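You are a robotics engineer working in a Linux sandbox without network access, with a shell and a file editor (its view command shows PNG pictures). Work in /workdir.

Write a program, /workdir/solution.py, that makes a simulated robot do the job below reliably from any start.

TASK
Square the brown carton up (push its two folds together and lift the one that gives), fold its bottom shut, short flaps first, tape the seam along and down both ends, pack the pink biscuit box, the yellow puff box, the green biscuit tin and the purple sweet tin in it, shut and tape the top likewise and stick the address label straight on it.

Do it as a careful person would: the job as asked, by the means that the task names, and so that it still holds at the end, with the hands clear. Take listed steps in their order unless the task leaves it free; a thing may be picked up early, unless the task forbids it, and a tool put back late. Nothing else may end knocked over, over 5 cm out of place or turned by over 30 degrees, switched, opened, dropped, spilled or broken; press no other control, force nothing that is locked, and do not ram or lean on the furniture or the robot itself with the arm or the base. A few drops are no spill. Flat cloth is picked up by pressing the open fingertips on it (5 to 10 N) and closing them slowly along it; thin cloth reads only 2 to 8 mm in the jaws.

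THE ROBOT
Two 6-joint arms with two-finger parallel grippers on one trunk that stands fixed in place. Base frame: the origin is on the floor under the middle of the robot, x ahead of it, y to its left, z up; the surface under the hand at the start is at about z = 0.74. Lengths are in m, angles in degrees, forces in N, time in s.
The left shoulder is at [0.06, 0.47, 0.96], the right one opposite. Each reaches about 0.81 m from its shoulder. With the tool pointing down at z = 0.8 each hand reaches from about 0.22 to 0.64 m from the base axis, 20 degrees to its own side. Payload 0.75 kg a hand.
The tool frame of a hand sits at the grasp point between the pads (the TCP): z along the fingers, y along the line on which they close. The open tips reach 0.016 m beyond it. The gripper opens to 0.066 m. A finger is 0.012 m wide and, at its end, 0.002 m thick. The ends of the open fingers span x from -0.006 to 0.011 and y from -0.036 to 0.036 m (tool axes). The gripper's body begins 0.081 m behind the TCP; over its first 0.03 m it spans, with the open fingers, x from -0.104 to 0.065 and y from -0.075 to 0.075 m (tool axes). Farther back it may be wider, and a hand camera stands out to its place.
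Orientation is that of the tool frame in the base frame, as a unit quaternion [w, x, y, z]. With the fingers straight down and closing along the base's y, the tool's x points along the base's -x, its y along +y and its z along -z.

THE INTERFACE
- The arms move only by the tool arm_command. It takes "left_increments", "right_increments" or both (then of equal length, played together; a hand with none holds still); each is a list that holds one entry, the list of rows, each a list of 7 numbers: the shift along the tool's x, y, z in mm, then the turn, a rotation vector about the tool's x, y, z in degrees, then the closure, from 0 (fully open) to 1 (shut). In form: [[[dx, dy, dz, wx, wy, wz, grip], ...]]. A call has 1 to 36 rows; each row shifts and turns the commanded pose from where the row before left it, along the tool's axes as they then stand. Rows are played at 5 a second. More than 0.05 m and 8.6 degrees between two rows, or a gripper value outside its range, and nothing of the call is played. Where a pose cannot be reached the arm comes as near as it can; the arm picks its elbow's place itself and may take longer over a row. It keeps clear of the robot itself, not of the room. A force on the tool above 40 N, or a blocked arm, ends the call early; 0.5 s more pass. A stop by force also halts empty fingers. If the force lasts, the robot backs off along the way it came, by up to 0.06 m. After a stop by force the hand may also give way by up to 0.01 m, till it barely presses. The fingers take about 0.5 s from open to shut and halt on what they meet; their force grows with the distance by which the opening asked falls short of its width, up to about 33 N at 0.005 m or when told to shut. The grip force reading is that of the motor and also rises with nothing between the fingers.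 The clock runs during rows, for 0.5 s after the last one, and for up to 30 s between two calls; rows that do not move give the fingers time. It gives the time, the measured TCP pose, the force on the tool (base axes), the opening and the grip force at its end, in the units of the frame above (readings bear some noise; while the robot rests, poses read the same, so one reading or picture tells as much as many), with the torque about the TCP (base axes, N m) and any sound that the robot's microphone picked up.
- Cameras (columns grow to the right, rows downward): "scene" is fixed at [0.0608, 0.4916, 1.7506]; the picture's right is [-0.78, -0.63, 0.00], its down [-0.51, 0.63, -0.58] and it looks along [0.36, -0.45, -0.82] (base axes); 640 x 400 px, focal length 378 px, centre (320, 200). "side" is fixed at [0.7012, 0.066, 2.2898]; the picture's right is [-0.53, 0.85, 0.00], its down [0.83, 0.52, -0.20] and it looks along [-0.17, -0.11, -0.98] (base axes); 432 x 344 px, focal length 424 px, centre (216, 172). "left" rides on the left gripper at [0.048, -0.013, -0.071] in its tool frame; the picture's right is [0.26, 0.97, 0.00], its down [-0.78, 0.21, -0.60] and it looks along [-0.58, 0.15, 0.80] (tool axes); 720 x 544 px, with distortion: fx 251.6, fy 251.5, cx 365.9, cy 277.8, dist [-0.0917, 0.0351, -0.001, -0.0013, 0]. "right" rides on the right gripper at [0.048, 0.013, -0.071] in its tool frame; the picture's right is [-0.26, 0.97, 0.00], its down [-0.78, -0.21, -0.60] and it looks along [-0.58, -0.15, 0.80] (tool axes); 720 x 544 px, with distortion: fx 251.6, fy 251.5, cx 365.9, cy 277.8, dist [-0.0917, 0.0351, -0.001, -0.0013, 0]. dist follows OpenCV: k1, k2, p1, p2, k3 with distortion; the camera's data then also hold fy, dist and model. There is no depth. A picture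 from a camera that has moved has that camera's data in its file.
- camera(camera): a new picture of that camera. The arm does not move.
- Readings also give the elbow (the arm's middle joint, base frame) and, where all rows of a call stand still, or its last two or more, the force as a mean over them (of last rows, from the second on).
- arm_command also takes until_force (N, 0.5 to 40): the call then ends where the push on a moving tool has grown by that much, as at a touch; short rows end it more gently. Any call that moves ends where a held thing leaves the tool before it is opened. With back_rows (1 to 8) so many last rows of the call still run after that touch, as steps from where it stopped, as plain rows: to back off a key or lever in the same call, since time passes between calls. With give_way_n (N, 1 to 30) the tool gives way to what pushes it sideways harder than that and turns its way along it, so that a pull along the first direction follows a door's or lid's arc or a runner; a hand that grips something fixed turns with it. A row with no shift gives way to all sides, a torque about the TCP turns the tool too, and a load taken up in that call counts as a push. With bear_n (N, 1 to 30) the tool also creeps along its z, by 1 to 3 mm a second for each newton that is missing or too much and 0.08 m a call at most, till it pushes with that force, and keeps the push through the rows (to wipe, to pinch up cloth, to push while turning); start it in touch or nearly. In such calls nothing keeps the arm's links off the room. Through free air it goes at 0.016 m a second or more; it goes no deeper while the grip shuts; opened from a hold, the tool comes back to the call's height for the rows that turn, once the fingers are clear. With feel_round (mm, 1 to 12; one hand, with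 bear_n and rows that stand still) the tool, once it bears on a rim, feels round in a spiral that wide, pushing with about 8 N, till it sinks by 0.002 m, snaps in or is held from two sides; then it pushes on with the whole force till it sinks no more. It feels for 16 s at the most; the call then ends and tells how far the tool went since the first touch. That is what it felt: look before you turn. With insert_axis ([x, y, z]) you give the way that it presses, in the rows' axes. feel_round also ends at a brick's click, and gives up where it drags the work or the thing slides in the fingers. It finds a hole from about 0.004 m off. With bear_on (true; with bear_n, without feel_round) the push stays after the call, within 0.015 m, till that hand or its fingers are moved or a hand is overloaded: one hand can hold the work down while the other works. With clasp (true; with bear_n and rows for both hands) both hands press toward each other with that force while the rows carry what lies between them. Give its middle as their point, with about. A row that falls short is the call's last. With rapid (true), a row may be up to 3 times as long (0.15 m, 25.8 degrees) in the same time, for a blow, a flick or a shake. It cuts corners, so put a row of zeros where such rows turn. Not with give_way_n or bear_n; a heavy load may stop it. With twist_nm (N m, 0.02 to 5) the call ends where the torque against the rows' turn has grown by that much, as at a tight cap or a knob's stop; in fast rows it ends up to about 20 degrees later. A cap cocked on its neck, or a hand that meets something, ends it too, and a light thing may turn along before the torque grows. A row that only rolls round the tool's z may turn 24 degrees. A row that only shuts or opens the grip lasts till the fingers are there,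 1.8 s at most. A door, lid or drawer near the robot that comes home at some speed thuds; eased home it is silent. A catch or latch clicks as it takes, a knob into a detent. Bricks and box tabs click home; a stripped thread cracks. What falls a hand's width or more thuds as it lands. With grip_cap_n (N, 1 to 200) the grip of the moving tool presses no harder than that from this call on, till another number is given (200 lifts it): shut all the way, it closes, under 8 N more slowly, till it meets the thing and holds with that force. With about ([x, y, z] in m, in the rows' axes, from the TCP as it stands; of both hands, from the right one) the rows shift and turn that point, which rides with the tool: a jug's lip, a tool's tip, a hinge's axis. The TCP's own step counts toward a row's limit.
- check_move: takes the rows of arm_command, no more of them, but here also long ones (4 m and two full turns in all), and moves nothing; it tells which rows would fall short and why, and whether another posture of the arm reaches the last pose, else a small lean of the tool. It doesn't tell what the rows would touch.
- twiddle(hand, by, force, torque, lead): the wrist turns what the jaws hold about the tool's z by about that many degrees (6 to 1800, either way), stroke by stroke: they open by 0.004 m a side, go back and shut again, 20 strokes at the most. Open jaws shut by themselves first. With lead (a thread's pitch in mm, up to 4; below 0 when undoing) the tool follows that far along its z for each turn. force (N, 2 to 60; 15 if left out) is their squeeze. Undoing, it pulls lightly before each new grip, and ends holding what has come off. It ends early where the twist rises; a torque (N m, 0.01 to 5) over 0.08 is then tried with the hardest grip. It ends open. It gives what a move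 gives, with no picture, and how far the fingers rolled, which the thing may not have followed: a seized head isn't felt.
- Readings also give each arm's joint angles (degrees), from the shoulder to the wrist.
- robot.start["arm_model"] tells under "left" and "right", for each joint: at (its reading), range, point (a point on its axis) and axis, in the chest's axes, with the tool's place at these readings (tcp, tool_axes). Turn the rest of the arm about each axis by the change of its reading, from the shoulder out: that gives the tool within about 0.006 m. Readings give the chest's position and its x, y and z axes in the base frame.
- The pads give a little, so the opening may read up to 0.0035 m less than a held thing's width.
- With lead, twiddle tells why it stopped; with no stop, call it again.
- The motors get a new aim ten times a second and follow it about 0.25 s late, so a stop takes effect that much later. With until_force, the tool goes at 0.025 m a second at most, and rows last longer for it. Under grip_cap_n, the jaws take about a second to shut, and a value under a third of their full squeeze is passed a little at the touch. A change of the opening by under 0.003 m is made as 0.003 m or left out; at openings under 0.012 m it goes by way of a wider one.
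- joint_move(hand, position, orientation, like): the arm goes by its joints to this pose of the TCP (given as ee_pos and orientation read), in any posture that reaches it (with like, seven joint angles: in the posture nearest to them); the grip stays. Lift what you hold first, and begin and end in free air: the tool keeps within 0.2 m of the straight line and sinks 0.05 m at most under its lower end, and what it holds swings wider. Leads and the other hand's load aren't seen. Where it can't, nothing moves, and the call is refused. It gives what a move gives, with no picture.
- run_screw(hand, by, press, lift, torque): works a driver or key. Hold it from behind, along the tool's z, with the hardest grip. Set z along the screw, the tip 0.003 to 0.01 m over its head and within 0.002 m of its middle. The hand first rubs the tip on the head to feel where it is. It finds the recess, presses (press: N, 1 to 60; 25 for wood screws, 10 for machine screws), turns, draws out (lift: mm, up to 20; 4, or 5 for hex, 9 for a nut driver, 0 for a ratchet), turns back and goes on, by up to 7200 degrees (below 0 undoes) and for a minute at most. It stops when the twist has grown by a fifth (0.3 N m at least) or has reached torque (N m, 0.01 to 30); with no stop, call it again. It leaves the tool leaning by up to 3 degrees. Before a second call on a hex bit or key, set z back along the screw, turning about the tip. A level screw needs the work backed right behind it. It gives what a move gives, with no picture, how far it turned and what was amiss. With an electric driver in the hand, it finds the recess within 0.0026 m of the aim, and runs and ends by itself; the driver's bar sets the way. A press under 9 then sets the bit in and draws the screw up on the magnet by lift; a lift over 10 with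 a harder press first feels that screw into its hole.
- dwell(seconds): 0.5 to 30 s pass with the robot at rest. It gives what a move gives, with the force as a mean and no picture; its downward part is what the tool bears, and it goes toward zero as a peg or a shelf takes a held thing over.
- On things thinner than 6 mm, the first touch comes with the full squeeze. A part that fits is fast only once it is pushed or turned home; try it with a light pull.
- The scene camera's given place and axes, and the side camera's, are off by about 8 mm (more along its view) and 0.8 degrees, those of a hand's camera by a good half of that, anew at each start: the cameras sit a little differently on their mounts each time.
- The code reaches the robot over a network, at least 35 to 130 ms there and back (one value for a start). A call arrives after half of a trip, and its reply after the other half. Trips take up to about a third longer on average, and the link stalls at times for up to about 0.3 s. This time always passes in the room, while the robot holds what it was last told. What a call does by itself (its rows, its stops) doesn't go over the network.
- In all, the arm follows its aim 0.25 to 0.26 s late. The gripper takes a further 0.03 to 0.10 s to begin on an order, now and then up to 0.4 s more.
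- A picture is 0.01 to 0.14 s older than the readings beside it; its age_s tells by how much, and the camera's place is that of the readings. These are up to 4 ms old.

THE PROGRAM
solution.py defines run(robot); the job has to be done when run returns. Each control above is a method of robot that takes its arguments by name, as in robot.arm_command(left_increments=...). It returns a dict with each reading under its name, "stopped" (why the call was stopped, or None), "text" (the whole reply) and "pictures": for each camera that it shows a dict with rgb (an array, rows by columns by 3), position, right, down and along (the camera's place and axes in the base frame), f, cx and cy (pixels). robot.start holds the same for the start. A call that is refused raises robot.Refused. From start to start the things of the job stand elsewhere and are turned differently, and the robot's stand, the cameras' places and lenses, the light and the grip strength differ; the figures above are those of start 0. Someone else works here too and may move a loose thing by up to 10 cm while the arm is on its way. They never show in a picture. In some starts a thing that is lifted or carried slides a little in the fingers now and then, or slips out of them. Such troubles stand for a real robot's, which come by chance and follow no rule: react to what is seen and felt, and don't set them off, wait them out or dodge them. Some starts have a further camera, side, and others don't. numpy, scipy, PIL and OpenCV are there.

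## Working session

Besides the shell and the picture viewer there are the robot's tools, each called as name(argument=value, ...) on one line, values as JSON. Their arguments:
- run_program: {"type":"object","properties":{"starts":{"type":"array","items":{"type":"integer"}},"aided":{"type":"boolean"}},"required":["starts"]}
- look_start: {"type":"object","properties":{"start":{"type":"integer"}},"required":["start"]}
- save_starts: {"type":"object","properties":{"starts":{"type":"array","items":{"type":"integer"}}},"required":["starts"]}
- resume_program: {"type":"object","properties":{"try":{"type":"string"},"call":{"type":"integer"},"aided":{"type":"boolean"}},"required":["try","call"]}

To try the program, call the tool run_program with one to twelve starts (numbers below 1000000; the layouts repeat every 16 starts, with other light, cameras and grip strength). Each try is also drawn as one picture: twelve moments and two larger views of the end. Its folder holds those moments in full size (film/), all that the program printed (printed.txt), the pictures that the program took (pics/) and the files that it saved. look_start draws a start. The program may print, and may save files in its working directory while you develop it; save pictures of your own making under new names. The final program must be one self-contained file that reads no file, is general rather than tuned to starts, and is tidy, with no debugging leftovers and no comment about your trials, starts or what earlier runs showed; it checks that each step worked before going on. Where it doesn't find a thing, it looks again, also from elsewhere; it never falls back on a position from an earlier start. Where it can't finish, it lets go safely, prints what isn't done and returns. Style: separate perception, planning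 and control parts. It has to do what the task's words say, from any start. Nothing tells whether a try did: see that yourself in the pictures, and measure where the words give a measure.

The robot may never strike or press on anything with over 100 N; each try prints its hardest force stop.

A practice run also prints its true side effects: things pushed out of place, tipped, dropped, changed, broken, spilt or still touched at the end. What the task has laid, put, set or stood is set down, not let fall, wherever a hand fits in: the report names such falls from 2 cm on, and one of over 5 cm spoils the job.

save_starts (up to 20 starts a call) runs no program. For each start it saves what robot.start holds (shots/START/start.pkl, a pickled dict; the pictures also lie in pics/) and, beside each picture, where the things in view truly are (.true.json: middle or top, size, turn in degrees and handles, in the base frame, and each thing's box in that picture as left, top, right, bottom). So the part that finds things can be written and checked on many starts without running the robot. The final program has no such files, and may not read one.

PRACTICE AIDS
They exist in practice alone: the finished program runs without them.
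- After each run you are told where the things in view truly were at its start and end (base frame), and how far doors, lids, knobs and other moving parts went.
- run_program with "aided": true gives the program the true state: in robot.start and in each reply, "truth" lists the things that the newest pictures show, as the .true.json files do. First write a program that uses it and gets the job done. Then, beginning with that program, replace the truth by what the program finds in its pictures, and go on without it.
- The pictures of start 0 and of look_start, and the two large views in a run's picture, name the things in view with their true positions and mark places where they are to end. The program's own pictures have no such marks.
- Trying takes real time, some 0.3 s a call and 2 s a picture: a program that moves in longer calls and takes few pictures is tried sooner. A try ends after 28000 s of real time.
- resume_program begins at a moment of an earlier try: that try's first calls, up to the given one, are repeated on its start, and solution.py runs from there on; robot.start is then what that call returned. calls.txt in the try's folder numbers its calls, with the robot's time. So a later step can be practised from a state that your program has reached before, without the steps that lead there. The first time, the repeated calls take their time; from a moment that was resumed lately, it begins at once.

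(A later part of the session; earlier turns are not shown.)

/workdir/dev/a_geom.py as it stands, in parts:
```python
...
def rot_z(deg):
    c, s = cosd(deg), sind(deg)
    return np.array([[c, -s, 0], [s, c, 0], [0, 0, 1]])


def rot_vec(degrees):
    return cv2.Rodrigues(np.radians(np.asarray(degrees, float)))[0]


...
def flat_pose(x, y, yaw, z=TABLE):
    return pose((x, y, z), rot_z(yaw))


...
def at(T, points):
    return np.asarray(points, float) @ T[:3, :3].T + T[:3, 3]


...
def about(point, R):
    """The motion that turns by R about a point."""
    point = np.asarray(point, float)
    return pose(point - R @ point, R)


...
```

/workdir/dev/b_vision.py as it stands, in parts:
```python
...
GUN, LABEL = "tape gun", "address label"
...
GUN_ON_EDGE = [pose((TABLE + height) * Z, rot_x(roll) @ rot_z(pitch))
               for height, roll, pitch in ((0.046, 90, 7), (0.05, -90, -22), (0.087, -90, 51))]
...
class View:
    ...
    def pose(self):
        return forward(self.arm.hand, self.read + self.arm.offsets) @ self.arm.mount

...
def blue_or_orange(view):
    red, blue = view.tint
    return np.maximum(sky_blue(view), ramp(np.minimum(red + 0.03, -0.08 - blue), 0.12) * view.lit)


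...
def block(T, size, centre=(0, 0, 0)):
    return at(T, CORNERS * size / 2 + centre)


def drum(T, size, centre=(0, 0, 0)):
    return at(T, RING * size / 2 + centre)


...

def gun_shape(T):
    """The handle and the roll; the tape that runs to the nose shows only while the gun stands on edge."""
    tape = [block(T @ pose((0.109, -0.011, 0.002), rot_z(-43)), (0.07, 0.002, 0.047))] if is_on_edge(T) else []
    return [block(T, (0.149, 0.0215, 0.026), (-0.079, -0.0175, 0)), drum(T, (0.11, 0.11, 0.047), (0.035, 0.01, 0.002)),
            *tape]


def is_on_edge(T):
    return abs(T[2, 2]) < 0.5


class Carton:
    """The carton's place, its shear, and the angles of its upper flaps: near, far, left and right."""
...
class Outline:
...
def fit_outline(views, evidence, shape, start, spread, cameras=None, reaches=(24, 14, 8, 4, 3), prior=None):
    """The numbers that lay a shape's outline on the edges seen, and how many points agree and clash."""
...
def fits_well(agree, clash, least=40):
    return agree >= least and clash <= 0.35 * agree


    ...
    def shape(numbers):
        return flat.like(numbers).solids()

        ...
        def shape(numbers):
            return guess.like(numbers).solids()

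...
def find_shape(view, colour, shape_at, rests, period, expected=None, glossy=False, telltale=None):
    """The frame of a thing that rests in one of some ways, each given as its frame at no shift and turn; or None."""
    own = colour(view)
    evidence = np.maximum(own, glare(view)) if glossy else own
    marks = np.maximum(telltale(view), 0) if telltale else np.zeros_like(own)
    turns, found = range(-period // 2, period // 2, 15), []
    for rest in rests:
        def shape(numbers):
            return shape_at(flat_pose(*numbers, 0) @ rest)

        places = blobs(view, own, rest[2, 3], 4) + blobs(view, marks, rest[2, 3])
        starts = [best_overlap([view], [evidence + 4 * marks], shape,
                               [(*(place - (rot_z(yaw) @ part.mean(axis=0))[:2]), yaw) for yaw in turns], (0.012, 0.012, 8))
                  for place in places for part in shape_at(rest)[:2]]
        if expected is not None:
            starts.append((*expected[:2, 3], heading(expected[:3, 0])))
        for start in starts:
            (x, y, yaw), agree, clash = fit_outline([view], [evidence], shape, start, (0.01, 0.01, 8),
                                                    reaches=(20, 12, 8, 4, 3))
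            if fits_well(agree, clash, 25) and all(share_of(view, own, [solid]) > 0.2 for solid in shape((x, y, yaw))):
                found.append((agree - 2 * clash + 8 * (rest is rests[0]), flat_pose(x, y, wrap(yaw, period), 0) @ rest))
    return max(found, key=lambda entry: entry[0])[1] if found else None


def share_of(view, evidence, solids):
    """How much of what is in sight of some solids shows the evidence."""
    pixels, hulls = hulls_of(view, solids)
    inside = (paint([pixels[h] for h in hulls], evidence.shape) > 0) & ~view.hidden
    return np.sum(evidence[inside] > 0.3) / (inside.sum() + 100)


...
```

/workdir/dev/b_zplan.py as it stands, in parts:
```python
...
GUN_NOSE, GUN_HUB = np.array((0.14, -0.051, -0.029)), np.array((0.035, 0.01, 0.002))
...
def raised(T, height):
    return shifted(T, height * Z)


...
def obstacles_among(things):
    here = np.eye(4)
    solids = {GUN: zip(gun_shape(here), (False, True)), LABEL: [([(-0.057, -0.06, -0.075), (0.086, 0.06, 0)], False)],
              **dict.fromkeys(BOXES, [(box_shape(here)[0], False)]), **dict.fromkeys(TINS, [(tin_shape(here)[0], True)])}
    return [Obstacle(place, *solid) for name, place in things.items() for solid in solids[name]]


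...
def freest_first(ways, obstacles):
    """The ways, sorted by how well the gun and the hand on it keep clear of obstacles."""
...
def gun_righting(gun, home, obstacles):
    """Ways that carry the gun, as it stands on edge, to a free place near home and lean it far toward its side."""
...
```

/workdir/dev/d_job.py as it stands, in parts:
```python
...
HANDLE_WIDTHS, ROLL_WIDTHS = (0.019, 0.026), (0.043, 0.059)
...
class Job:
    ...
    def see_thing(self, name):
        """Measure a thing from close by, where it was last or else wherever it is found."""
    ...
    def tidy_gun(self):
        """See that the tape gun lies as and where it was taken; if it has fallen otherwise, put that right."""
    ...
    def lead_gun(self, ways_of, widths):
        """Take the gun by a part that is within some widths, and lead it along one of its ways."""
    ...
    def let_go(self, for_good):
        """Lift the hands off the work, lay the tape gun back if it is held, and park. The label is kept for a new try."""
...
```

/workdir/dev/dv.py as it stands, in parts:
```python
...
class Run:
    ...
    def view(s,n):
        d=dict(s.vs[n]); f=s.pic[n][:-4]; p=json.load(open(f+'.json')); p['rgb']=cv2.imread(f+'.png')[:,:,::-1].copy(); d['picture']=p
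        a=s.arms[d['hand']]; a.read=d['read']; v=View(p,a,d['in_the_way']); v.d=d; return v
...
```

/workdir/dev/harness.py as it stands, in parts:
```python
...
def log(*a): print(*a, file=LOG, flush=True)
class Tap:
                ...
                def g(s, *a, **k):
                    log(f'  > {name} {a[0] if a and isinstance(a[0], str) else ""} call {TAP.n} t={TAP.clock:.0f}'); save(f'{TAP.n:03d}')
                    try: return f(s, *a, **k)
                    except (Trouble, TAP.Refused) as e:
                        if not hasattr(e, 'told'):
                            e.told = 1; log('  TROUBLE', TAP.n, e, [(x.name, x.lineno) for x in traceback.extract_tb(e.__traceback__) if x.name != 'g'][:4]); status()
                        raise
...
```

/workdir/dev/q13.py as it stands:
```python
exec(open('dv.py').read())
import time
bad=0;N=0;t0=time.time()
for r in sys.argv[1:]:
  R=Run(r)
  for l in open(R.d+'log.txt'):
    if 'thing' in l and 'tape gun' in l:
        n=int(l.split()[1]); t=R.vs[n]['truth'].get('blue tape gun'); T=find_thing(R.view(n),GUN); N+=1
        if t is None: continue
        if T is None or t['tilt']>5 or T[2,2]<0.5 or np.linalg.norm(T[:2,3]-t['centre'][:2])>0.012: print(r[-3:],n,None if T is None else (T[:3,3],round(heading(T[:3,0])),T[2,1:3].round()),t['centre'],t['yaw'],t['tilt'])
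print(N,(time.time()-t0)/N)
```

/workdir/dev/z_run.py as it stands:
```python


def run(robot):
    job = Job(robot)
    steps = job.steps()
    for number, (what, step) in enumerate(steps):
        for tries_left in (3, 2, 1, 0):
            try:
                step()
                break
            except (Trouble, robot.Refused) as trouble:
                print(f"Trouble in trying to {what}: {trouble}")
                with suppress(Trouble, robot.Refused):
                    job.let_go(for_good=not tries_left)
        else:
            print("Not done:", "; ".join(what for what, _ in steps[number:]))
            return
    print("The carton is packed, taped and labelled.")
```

View /workdir/v/a.png

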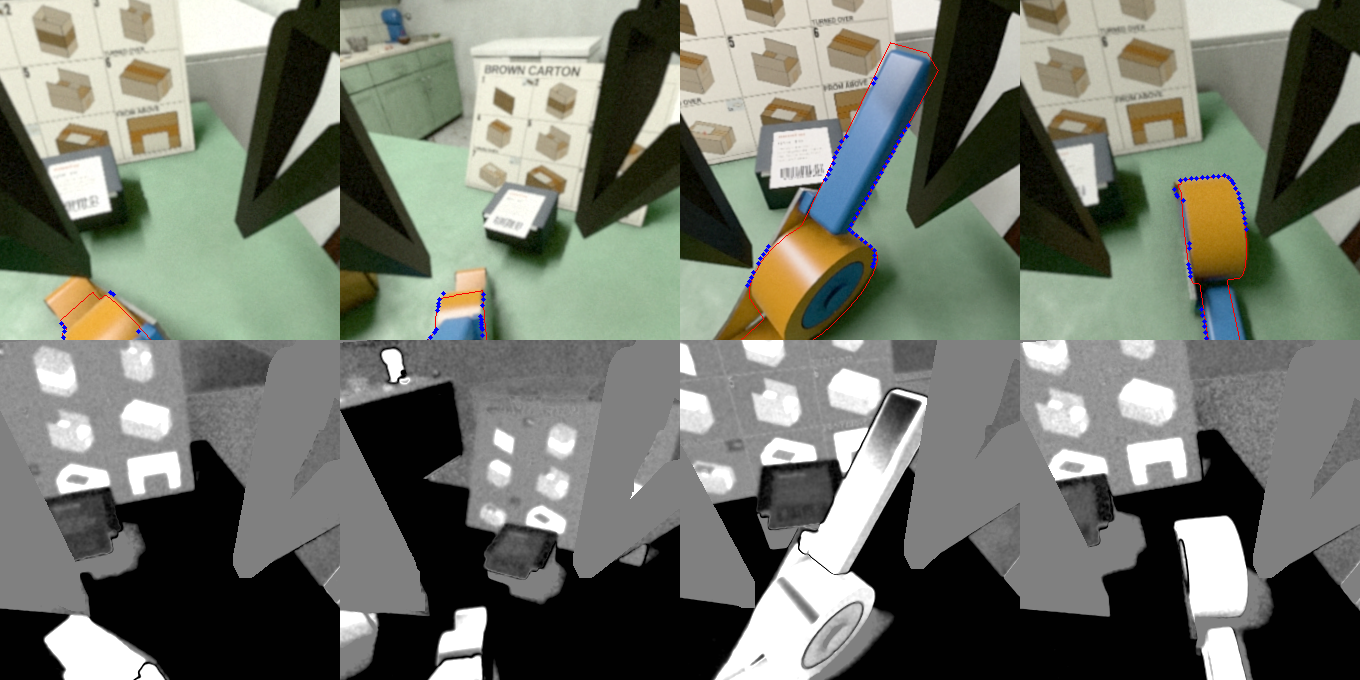

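```bash
cd /workdir/dev; cat > q21.py <<'E'
exec(open('/workdir/dev/dv.py').read())
D=[]
for r in ('111_start131','112_start131','113_start131','116_start132','117_start131','121_start132'):
    R=Run(r); seen=set()
    for l in open(R.d+'log.txt'):
        if 'thing' in l and 'tape gun' in l and 'tilt 90' in l:
            n=int(l.split()[1]); t=R.vs[n]['truth']['blue tape gun']; key=(tuple(t['centre']),tuple((R.vs[n]['read']/3).round()))
            if key in seen: continue
            seen.add(key); z=t['centre'][2]; k=2 if z>0.82 else 1 if z>0.788 else 0; v=R.view(n); v.arm=__import__('copy').copy(v.arm)
            off=(0.009,0.005) if '131' in r else (0,0); D.append((r[:3],n,v,blue_or_orange(v),k,(*(np.array(t['centre'][:2])+off),t['yaw'])))
def shape_of(T,p,plate):
    hz,ht,nx,ny,nw,ns,rw,rz=p
    S=[block(T,(0.149,0.0215,ht),(-0.079,-0.0175,hz)),drum(T,(0.11,0.11,rw),(0.035,0.01,rz)),block(T@pose((0.109,-0.011,0.002),rot_z(-43)),(0.07,0.002,0.047))]
    if ns>0: S.append(block(T,(ns,ns,nw),(nx,ny,0)))
    if plate: S.append(at(T,np.array([(x,y,z) for z in (-0.029,-0.026) for x,y in ((-0.044,0.022),(-0.044,-0.034),(0.14,-0.06),(0.14,-0.02),(0.07,0.022))])))
    return S
def score(p,plate,verbose=False):
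    tot=0;ok=0;out=[]
    for r,n,v,ev,k,x0 in D:
        x,ag,cl=fit_outline([v],[ev],lambda x:shape_of(flat_pose(*x,0)@GUN_ON_EDGE[k],p,plate),x0,(0.01,0.01,8),reaches=(8,4,3)); tot+=ag-cl; ok+=fits_well(ag,cl,25); out.append(f'{r}/{n}:{ag}/{cl}')
    if verbose: print(*out)
    return tot,ok
p0=np.array([0,0.026,0.14,-0.051,0.05,0,0.047,0.002]); print(len(D),score(p0,False,True),score(p0,True))
p1=p0.copy(); p1[5]=0.02; print(score(p1,False),score(p1,True))
for plate in (False,True):
    p=p1.copy(); best=score(p,plate)
    for i in (0,1,2,3,4,5,6,7):
        for d in (-0.003,0.003):
            for _ in range(3):
                q=p.copy(); q[i]+=d; s=score(q,plate)
                if s[0]>best[0]+3: p,best=q,s
                else: break
    print(plate,p,score(p,plate,True))
E
timeout 570 python3 q21.py
```

```text
111/264:83/12 111/267:64/12 111/270:83/11 111/273:59/11 111/276:67/16 111/279:38/7 111/282:98/9 111/285:79/16 111/297:85/12 111/300:62/12 112/264:82/12 112/270:56/12 113/264:83/12 116/348:60/33 116/351:48/29 116/354:67/16 116/399:25/8 117/265:48/13 117/309:52/47 117/312:28/22 117/315:40/33 117/318:46/24 117/321:41/33 117/324:32/14 117/327:33/32 117/330:56/23 117/342:50/48 117/345:30/22 117/348:43/37 117/351:48/24 121/292:54/40 121/295:35/20 121/298:57/28 121/301:53/24 121/304:51/10 121/307:25/16 121/310:10/34 121/313:7/11
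38 (1183, 17) (1124, 18)
(1503, 20) (1442, 24)
111/264:91/3 111/267:68/7 111/270:93/6 111/273:67/5 111/276:79/7 111/279:43/1 111/282:111/2 111/285:89/5 111/297:90/3 111/300:68/7 112/264:87/3 112/270:63/5 113/264:88/3 116/348:67/29 116/351:54/27 116/354:67/18 116/399:32/0 117/265:60/3 117/309:70/40 117/312:36/19 117/315:63/26 117/318:60/19 117/321:53/30 117/324:41/14 117/327:38/30 117/330:56/23 117/342:69/39 117/345:37/22 117/348:62/25 117/351:59/20 121/292:54/31 121/295:40/17 121/298:56/37 121/301:44/35 121/304:58/9 121/307:26/15 121/310:16/33 121/313:22/7
False [ 0.     0.026  0.137 -0.048  0.05   0.023  0.047  0.002] (1652, 20)
111/264:79/5 111/267:68/10 111/270:88/6 111/273:62/5 111/276:77/17 111/279:38/12 111/282:101/12 111/285:81/14 111/297:79/4 111/300:66/10 112/264:78/5 112/270:55/4 113/264:82/5 116/348:46/36 116/351:52/28 116/354:67/20 116/399:26/12 117/265:55/11 117/309:59/28 117/312:43/4 117/315:69/8 117/318:58/6 117/321:59/21 117/324:39/3 117/327:33/4 117/330:66/7 117/342:48/32 117/345:41/3 117/348:70/9 117/351:57/6 121/292:70/27 121/295:33/31 121/298:78/10 121/301:63/12 121/304:33/11 121/307:19/17 121/310:14/34 121/313:29/6
True [ 0.     0.026  0.137 -0.048  0.05   0.026  0.047 -0.001] (1686, 28)
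```

```bash
cd /workdir/dev; python3 - <<'E'
s=open('b_vision.py').read()
i=s.index('def gun_shape'); j=s.index('def is_on_edge')
s=s[:i]+'''def gun_shape(T):
    """The handle and the roll; the nose, the tape to it and the side plate count only while the gun stands on edge."""
    solids = [block(T, (0.149, 0.0215, 0.026), (-0.079, -0.0175, 0)), drum(T, (0.11, 0.11, 0.047), (0.035, 0.01, 0.002))]
    if is_on_edge(T):
        plate = ((-0.044, 0.022), (-0.044, -0.034), (0.14, -0.06), (0.14, -0.02), (0.07, 0.022))
        solids += [block(T, (0.025, 0.025, 0.05), (0.137, -0.048, 0)),
                   block(T @ pose((0.109, -0.011, 0.002), rot_z(-43)), (0.07, 0.002, 0.047)),
                   at(T, np.array([(x, y, z) for x, y in plate for z in (-0.029, -0.026)]))]
    return solids


'''+s[j:]
s=s.replace("all(share_of(view, own, [solid]) > 0.2 for solid in shape((x, y, yaw))):","all(share_of(view, own, [part]) > 0.2 for part in shape((x, y, yaw))[:2]):")
open('b_vision.py','w').write(s)
E
python3 q13.py 121_start132 117_start131 116_start132 119_start132 2>&1 | cut -c1-110 | awk '{if ($3=="None") n=n" "$2; else print} END {print "none:",n}'; cat > x10.py <<'E'
RESUME="/workdir/runs/121_start132/state_282.pkl"
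def EXPERIMENT(job):
    gun = job.see_thing(GUN)
    obstacles = [job.body.obstacles["carton"], *obstacles_among({LABEL: job.things[LABEL]})]
    job.lead_gun(lambda g: [[about(at(g, (0.035, 0.065, -0.029)), rot_vec(g[:3, 0] * -a)) @ g for a in np.linspace(0, 84, 8)]], HANDLE_WIDTHS)
    gun = job.see_thing(GUN)
    if is_on_edge(gun):
        def wrong(g):
            out = []
            for w in gun_righting(g, job.gun_home, obstacles):
                u = raised(w[7], -0.012); foot, axis = at(u, GUN_HUB + 0.026 * Z) - 0.055 * Z, np.cross(u[:3, 2], Z)
                out.append(w[:8] + [raised(about(foot, rot_vec(axis * -a)) @ u, 0.006) for a in (20, 40, 55)])
            return freest_first(out, obstacles)
        job.lead_gun(wrong, ROLL_WIDTHS)
    log('NOW TIDY')
    for _ in range(3):
        try: return job.tidy_gun()
        except Trouble: job.let_go(False)
E
./mk x10.py
```

```text
132 298 (array([ 0.424, -0.369,  0.827]), 30, array([-1.,  0.])) [0.429, -0.367, 0.827] 31.0 90
132 304 (array([ 0.424, -0.369,  0.827]), 33, array([-1.,  0.])) [0.429, -0.367, 0.827] 31.0 90
131 309 (array([ 0.515, -0.415,  0.827]), 120, array([-1.,  0.])) [0.513, -0.425, 0.827] 118.0 90
131 312 (array([ 0.51 , -0.417,  0.827]), 116, array([-1.,  0.])) [0.513, -0.425, 0.827] 118.0 90
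131 315 (array([ 0.517, -0.42 ,  0.827]), 120, array([-1.,  0.])) [0.513, -0.425, 0.827] 118.0 90
131 318 (array([ 0.516, -0.416,  0.827]), 120, array([-1.,  0.])) [0.513, -0.425, 0.827] 118.0 90
131 321 (array([ 0.511, -0.416,  0.827]), 119, array([-1.,  0.])) [0.513, -0.425, 0.827] 118.0 90
131 324 (array([ 0.51 , -0.416,  0.827]), 116, array([-1.,  0.])) [0.513, -0.425, 0.827] 118.0 90
131 330 (array([ 0.515, -0.417,  0.827]), 121, array([-1.,  0.])) [0.513, -0.425, 0.827] 118.0 90
131 330 (array([ 0.515, -0.417,  0.827]), 121, array([-1.,  0.])) [0.513, -0.425, 0.827] 118.0 90
131 345 (array([ 0.51 , -0.416,  0.827]), 116, array([-1.,  0.])) [0.513, -0.425, 0.827] 118.0 90
131 348 (array([ 0.517, -0.419,  0.827]), 120, array([-1.,  0.])) [0.513, -0.425, 0.827] 118.0 90
131 351 (array([ 0.516, -0.417,  0.827]), 120, array([-1.,  0.])) [0.513, -0.425, 0.827] 118.0 90
131 357 (array([ 0.51 , -0.416,  0.827]), 116, array([-1.,  0.])) [0.513, -0.425, 0.827] 118.0 90
131 363 (array([ 0.514, -0.416,  0.827]), 121, array([-1.,  0.])) [0.513, -0.425, 0.827] 118.0 90
131 363 (array([ 0.514, -0.416,  0.827]), 121, array([-1.,  0.])) [0.513, -0.425, 0.827] 118.0 90
132 354 (array([ 0.514, -0.477,  0.786]), -7, array([1., 0.])) [0.516, -0.474, 0.786] -7.0 90
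132 302 (array([ 0.41 , -0.391,  0.769]), 18, array([ 0., -1.])) [0.408, -0.391, 0.767] 18.0 175
132 319 (array([ 0.422, -0.385,  0.769]), 17, array([ 0., -1.])) [0.419, -0.385, 0.767] 18.0 176
58 1.1836339481945695
none:  292 295 301 307 310 313 265 327 342 354 360 348 351 399 292
```

resume_program(try="121_start132", call=282, aided=true)

```text
start 132: the program ran to its end; ended at 584 s after 76 calls; force stops 0; side effects: none; picture: runs/122_start132/film.png
truly, at the start (base frame, m): brown carton middle [0.497, 0.041, 0.742], turned -128.0 degrees; pink biscuit box middle [0.5, 0.385, 0.766], turned 125.0 degrees; brown carton inside top [0.463, 0.067, 0.818], turned -128.0 degrees; yellow puff box middle [0.422, 0.329, 0.766], turned 125.0 degrees; green biscuit tin middle [0.438, 0.473, 0.766], turned 125.0 degrees; purple sweet tin middle [0.359, 0.417, 0.766], turned 125.0 degrees; address label middle [0.663, -0.33, 0.815], turned -89.0 degrees; order board middle [0.435, 0.394, 0.744], turned 125.0 degrees; brown carton back bottom flap middle [0.337, -0.025, 0.751], turned to 0.0 degrees (shut 90.0, open 0.0); brown carton back wall middle [0.405, -0.078, 0.751], turned to 178.0 degrees (shut 90.0, open 0.0); brown carton back top flap middle [0.473, -0.13, 0.751], turned to 0.0 degrees (shut 90.0, open 0.0); brown carton front bottom flap middle [0.428, 0.094, 0.742], turned to 0.0 degrees (shut 90.0, open 0.0); brown carton left bottom flap middle [0.453, 0.119, 0.748], turned to 0.0 degrees (shut 90.0, open 0.0); brown carton left wall middle [0.518, 0.069, 0.748], turned to 2.0 degrees (shut 90.0, open 0.0); brown carton front top flap middle [0.565, -0.012, 0.742], turned to 0.0 degrees (shut 90.0, open 0.0); brown carton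 left top flap middle [0.583, 0.018, 0.748], turned to 0.0 degrees (shut 90.0, open 0.0)
truly, at the end (base frame, m): brown carton middle [0.363, -0.105, 0.864], turned -32.0 degrees; pink biscuit box middle [0.5, 0.385, 0.766], turned 125.0 degrees; brown carton inside top [0.403, -0.039, 0.906], turned -32.0 degrees; yellow puff box middle [0.422, 0.329, 0.766], turned 125.0 degrees; green biscuit tin middle [0.438, 0.473, 0.766], turned 125.0 degrees; purple sweet tin middle [0.359, 0.417, 0.766], turned 125.0 degrees; address label middle [0.663, -0.33, 0.815], turned -89.0 degrees; blue tape gun middle [0.462, -0.419, 0.769], turned 10.0 degrees; order board middle [0.435, 0.394, 0.744], turned 125.0 degrees; label feeder middle [0.689, -0.329, 0.777], turned -89.0 degrees; brown carton right wall middle [0.501, -0.099, 0.864], turned to 87.4 degrees (shut 90.0, open 0.0); brown carton right bottom flap middle [0.469, -0.078, 0.905], turned to 94.8 degrees (shut 90.0, open 0.0); brown carton back bottom flap middle [0.433, -0.002, 0.937], turned to 49.8 degrees (shut 90.0, open 0.0); brown carton back wall middle [0.449, 0.023, 0.864], turned to 92.6 degrees (shut 90.0, open 0.0); brown carton front bottom flap middle [0.378, -0.08, 0.937], turned to 50.3 degrees (shut 90.0, open 0.0); brown carton left bottom flap middle [0.342, -0.004, 0.906], turned to 93.0 degrees (shut 90.0, open 0.0)
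truly, parts that move: brown carton back bottom flap turns from 90 (shut) to 0 (open) degrees: 0 at the start, 0 to 49.8 on the way, 49.8 at the end; brown carton back wall turns from 90 (shut) to 0 (open) degrees: 178 at the start, 92.6 to 178 on the way, 92.6 at the end; brown carton back top flap turns from 90 (shut) to 0 (open) degrees: 0 at the start, 0 to 0.8 on the way, 0.8 at the end; brown carton front bottom flap turns from 90 (shut) to 0 (open) degrees: 0 at the start, 0 to 50.3 on the way, 50.3 at the end; brown carton left bottom flap turns from 90 (shut) to 0 (open) degrees: 0 at the start, 0 to 93 on the way, 93 at the end; brown carton left wall turns from 90 (shut) to 0 (open) degrees: 2 at the start, 2 to 87.4 on the way, 87.4 at the end; brown carton front top flap turns from 90 (shut) to 0 (open) degrees: 0 at the start, 0 to 1 on the way, 1 at the end; brown carton left top flap turns from 90 (shut) to 0 (open) degrees: 0 at the start, 0 to 0 on the way, 0 at the end
```

```bash
cd /workdir/dev; grep -v "snap\|heard: rip\|> let_go\|> park\| l p \| r p \|dropped \[\|take_gun  \|tidy_gun  " /workdir/runs/122_start132/log.txt | cut -c1-130 | uniq -f2 | head -40
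```

```text
    thing 285 tape gun (array([ 0.479, -0.471,  0.769]), 20, [0, 1]) true [0.479, -0.471, 0.769] yaw 20.0 tilt 0
  > lead_gun  call 285 t=407
    thing 295 tape gun None true [0.418, -0.37, 0.827] yaw 35.0 tilt 90
    thing 301 tape gun (array([ 0.413, -0.371,  0.827]), 33, [-1, 0]) true [0.418, -0.37, 0.827] yaw 35.0 tilt 90
  > lead_gun  call 301 t=439
NOW TIDY
    thing 312 tape gun (array([ 0.363, -0.52 ,  0.769]), 96, [0, -1]) true [0.364, -0.52, 0.767] yaw 96.0 tilt 175
  > lead_gun  call 312 t=469
    thing 322 tape gun (array([ 0.429, -0.35 ,  0.769]), 9, [0, -1]) true [0.426, -0.351, 0.767] yaw 9.0 tilt 176
  > lead_gun  call 322 t=493
    thing 332 tape gun None true [0.463, -0.428, 0.827] yaw 42.0 tilt 90
    thing 335 tape gun (array([ 0.466, -0.422,  0.827]), 43, [-1, 0]) true [0.463, -0.428, 0.827] yaw 42.0 tilt 90
  > lead_gun  call 335 t=520
      ! 344 553.7 right hand out of reach, approached as far as the arm can: row 13 (row 13: the arm can't take that pose from thi
    thing 348 tape gun (array([ 0.447, -0.348,  0.769]), -102, [0, 1]) true [0.449, -0.346, 0.769] yaw -101.0 tilt 0
  > lead_gun  call 348 t=559
    thing 358 tape gun (array([ 0.465, -0.419,  0.769]), 10, [0, 1]) true [0.462, -0.419, 0.769] yaw 10.0 tilt 0
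end 358 584.1 mid [ 0.406 -0.041  0.864] yaw 58.0 tilt 90 bbf=50 btf~1 bw=93 fbf=50 ftf~1 lbf=93 ltf~0 lw~87 rbf=95 rtf~0 rw=87 
```

```bash
cd /workdir/dev; ls -la; cat mk; wc -l a_geom.py b_vision.py b_zplan.py c_control.py d_job.py z_run.py; ls /workdir/runs | tail -20; df -h /workdir | tail -1
```

```text
total 8484
drwxr-xr-x 2 agent agent    4096 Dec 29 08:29 .
drwxr-xr-x 9 agent agent    4096 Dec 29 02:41 ..
-rw-r--r-- 1 agent agent    5787 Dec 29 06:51 a_geom.py
-rw-r--r-- 1 agent agent   23243 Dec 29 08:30 b_vision.py
-rw-r--r-- 1 agent agent   17575 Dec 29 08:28 b_zplan.py
-rw-r--r-- 1 agent agent    2592 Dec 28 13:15 base0.py
-rw-r--r-- 1 agent agent   13025 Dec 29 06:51 c_control.py
-rw-r--r-- 1 agent agent 3544281 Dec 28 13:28 cal.pkl
-rw-r--r-- 1 agent agent    1424 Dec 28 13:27 cal0.py
-rw-r--r-- 1 agent agent    3922 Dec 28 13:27 cal1.py
-rw-r--r-- 1 agent agent    2294 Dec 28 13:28 cal2.py
-rw-r--r-- 1 agent agent    1985 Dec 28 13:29 cal3.py
-rw-r--r-- 1 agent agent 4704518 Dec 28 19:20 cals.pkl
-rw-r--r-- 1 agent agent   38113 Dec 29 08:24 d_job.py
-rw-r--r-- 1 agent agent    1308 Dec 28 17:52 dry.py
-rw-r--r-- 1 agent agent    5735 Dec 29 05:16 dry2.py
-rw-r--r-- 1 agent agent    6671 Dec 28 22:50 dv.py
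-rw-r--r-- 1 agent agent     795 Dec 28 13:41 e1.py
-rw-r--r-- 1 agent agent    3551 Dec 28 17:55 e10.py
-rw-r--r-- 1 agent agent    3375 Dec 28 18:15 e11.py
-rw-r--r-- 1 agent agent    1332 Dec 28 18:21 e12.py
-rw-r--r-- 1 agent agent    1867 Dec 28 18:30 e13.py
-rw-r--r-- 1 agent agent    2274 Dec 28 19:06 e14.py
-rw-r--r-- 1 agent agent    1409 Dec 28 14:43 e2.py
-rw-r--r-- 1 agent agent     914 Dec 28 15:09 e3.py
-rw-r--r-- 1 agent agent    2604 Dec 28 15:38 e4.py
-rw-r--r-- 1 agent agent    1331 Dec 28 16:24 e5.py
-rw-r--r-- 1 agent agent    2487 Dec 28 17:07 e6.py
-rw-r--r-- 1 agent agent     865 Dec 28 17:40 e7.py
-rw-r--r-- 1 agent agent    2024 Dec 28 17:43 e8.py
-rw-r--r-- 1 agent agent    2862 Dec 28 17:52 e9.py
-rw-r--r-- 1 agent agent     906 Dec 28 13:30 fr.py
-rw-r--r-- 1 agent agent    1028 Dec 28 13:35 fr2.py
-rw-r--r-- 1 agent agent     583 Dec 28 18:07 gs.txt
-rw-r--r-- 1 agent agent    9438 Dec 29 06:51 harness.py
-rwxr-xr-x 1 agent agent     186 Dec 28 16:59 last
-rwxr-xr-x 1 agent agent     298 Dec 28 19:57 lg
-rwxr-xr-x 1 agent agent     427 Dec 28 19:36 mk
-rw-r--r-- 1 agent agent    1248 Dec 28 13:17 mont.py
-rw-r--r-- 1 agent agent      92 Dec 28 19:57 mv.py
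-rw-r--r-- 1 agent agent    3689 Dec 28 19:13 old_d_task.txt
-rw-r--r-- 1 agent agent    5259 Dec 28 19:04 old_harness.txt
-rw-r--r-- 1 agent agent    1171 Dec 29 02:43 q1.py
-rw-r--r-- 1 agent agent     559 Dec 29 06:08 q10.py
-rw-r--r-- 1 agent agent     576 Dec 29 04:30 q11.py
-rw-r--r-- 1 agent agent    1489 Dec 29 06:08 q12.py
-rw-r--r-- 1 agent agent     555 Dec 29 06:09 q13.py
-rw-r--r-- 1 agent agent     279 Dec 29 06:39 q14.py
-rw-r--r-- 1 agent agent     949 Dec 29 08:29 q15.py
-rw-r--r-- 1 agent agent     477 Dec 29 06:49 q16.py
-rw-r--r-- 1 agent agent     459 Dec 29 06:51 q17.py
-rw-r--r-- 1 agent agent    1456 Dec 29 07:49 q18.py
-rw-r--r-- 1 agent agent    1176 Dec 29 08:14 q19.py
-rw-r--r-- 1 agent agent     570 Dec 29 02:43 q2.py
-rw-r--r-- 1 agent agent     689 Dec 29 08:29 q20.py
-rw-r--r-- 1 agent agent    1979 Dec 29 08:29 q21.py
-rw-r--r-- 1 agent agent    1352 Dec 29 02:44 q3.py
-rw-r--r-- 1 agent agent     454 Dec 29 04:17 q4.py
-rw-r--r-- 1 agent agent     752 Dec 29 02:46 q5.py
-rw-r--r-- 1 agent agent     826 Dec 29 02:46 q6.py
-rw-r--r-- 1 agent agent     398 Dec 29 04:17 q7.py
-rw-r--r-- 1 agent agent     711 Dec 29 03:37 q8.py
-rw-r--r-- 1 agent agent     475 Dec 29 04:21 q9.py
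-rwxr-xr-x 1 agent agent     316 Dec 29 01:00 rl
-rwxr-xr-x 1 agent agent     750 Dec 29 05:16 sm
-rw-r--r-- 1 agent agent     545 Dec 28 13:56 stiff.py
-rw-r--r-- 1 agent agent     384 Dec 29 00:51 t.py
-rw-r--r-- 1 agent agent    1572 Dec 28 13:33 t1.py
-rw-r--r-- 1 agent agent     303 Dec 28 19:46 t2.py
-rw-r--r-- 1 agent agent     545 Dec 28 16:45 t3.py
-rw-r--r-- 1 agent agent    2631 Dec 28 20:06 x1.py
-rw-r--r-- 1 agent agent     932 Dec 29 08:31 x10.py
-rw-r--r-- 1 agent agent    2534 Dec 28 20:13 x2.py
-rw-r--r-- 1 agent agent    1721 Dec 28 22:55 x3.py
-rw-r--r-- 1 agent agent    1818 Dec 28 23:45 x4.py
-rw-r--r-- 1 agent agent     974 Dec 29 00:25 x5.py
-rw-r--r-- 1 agent agent    2141 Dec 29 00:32 x6.py
-rw-r--r-- 1 agent agent    2281 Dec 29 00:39 x7.py
-rw-r--r-- 1 agent agent    2377 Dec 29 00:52 x8.py
-rw-r--r-- 1 agent agent     201 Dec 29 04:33 x9.py
-rw-r--r-- 1 agent agent     613 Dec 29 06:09 z_run.py
#!/bin/bash
# ./mk 'python lines' : dev build ; ./mk final : final build
cd /workdir/dev
if [ "$1" = final ]; then cat a_geom.py b_vision.py b_zplan.py c_control.py d_job.py z_run.py > ../solution.py
else cat a_geom.py b_vision.py b_zplan.py c_control.py d_job.py z_run.py harness.py > ../solution.py; if [ -f "$1" ]; then cat $1 >> ../solution.py; else echo "$1" >> ../solution.py; fi; fi
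python3 -m py_compile ../solution.py
  198 a_geom.py
  474 b_vision.py
  379 b_zplan.py
  286 c_control.py
  669 d_job.py
   18 z_run.py
 2024 total
111_start130
111_start131
111_start132
111_start133
111_start135
111_start137
111_start140
111_start141
112_start131
113_start131
114_start131
115_start131
116_start132
117_start131
118_start132
119_start132
120_start132
121_start132
122_start132
dry
/dev/vda        252G  4.7G   77G   6% /
```

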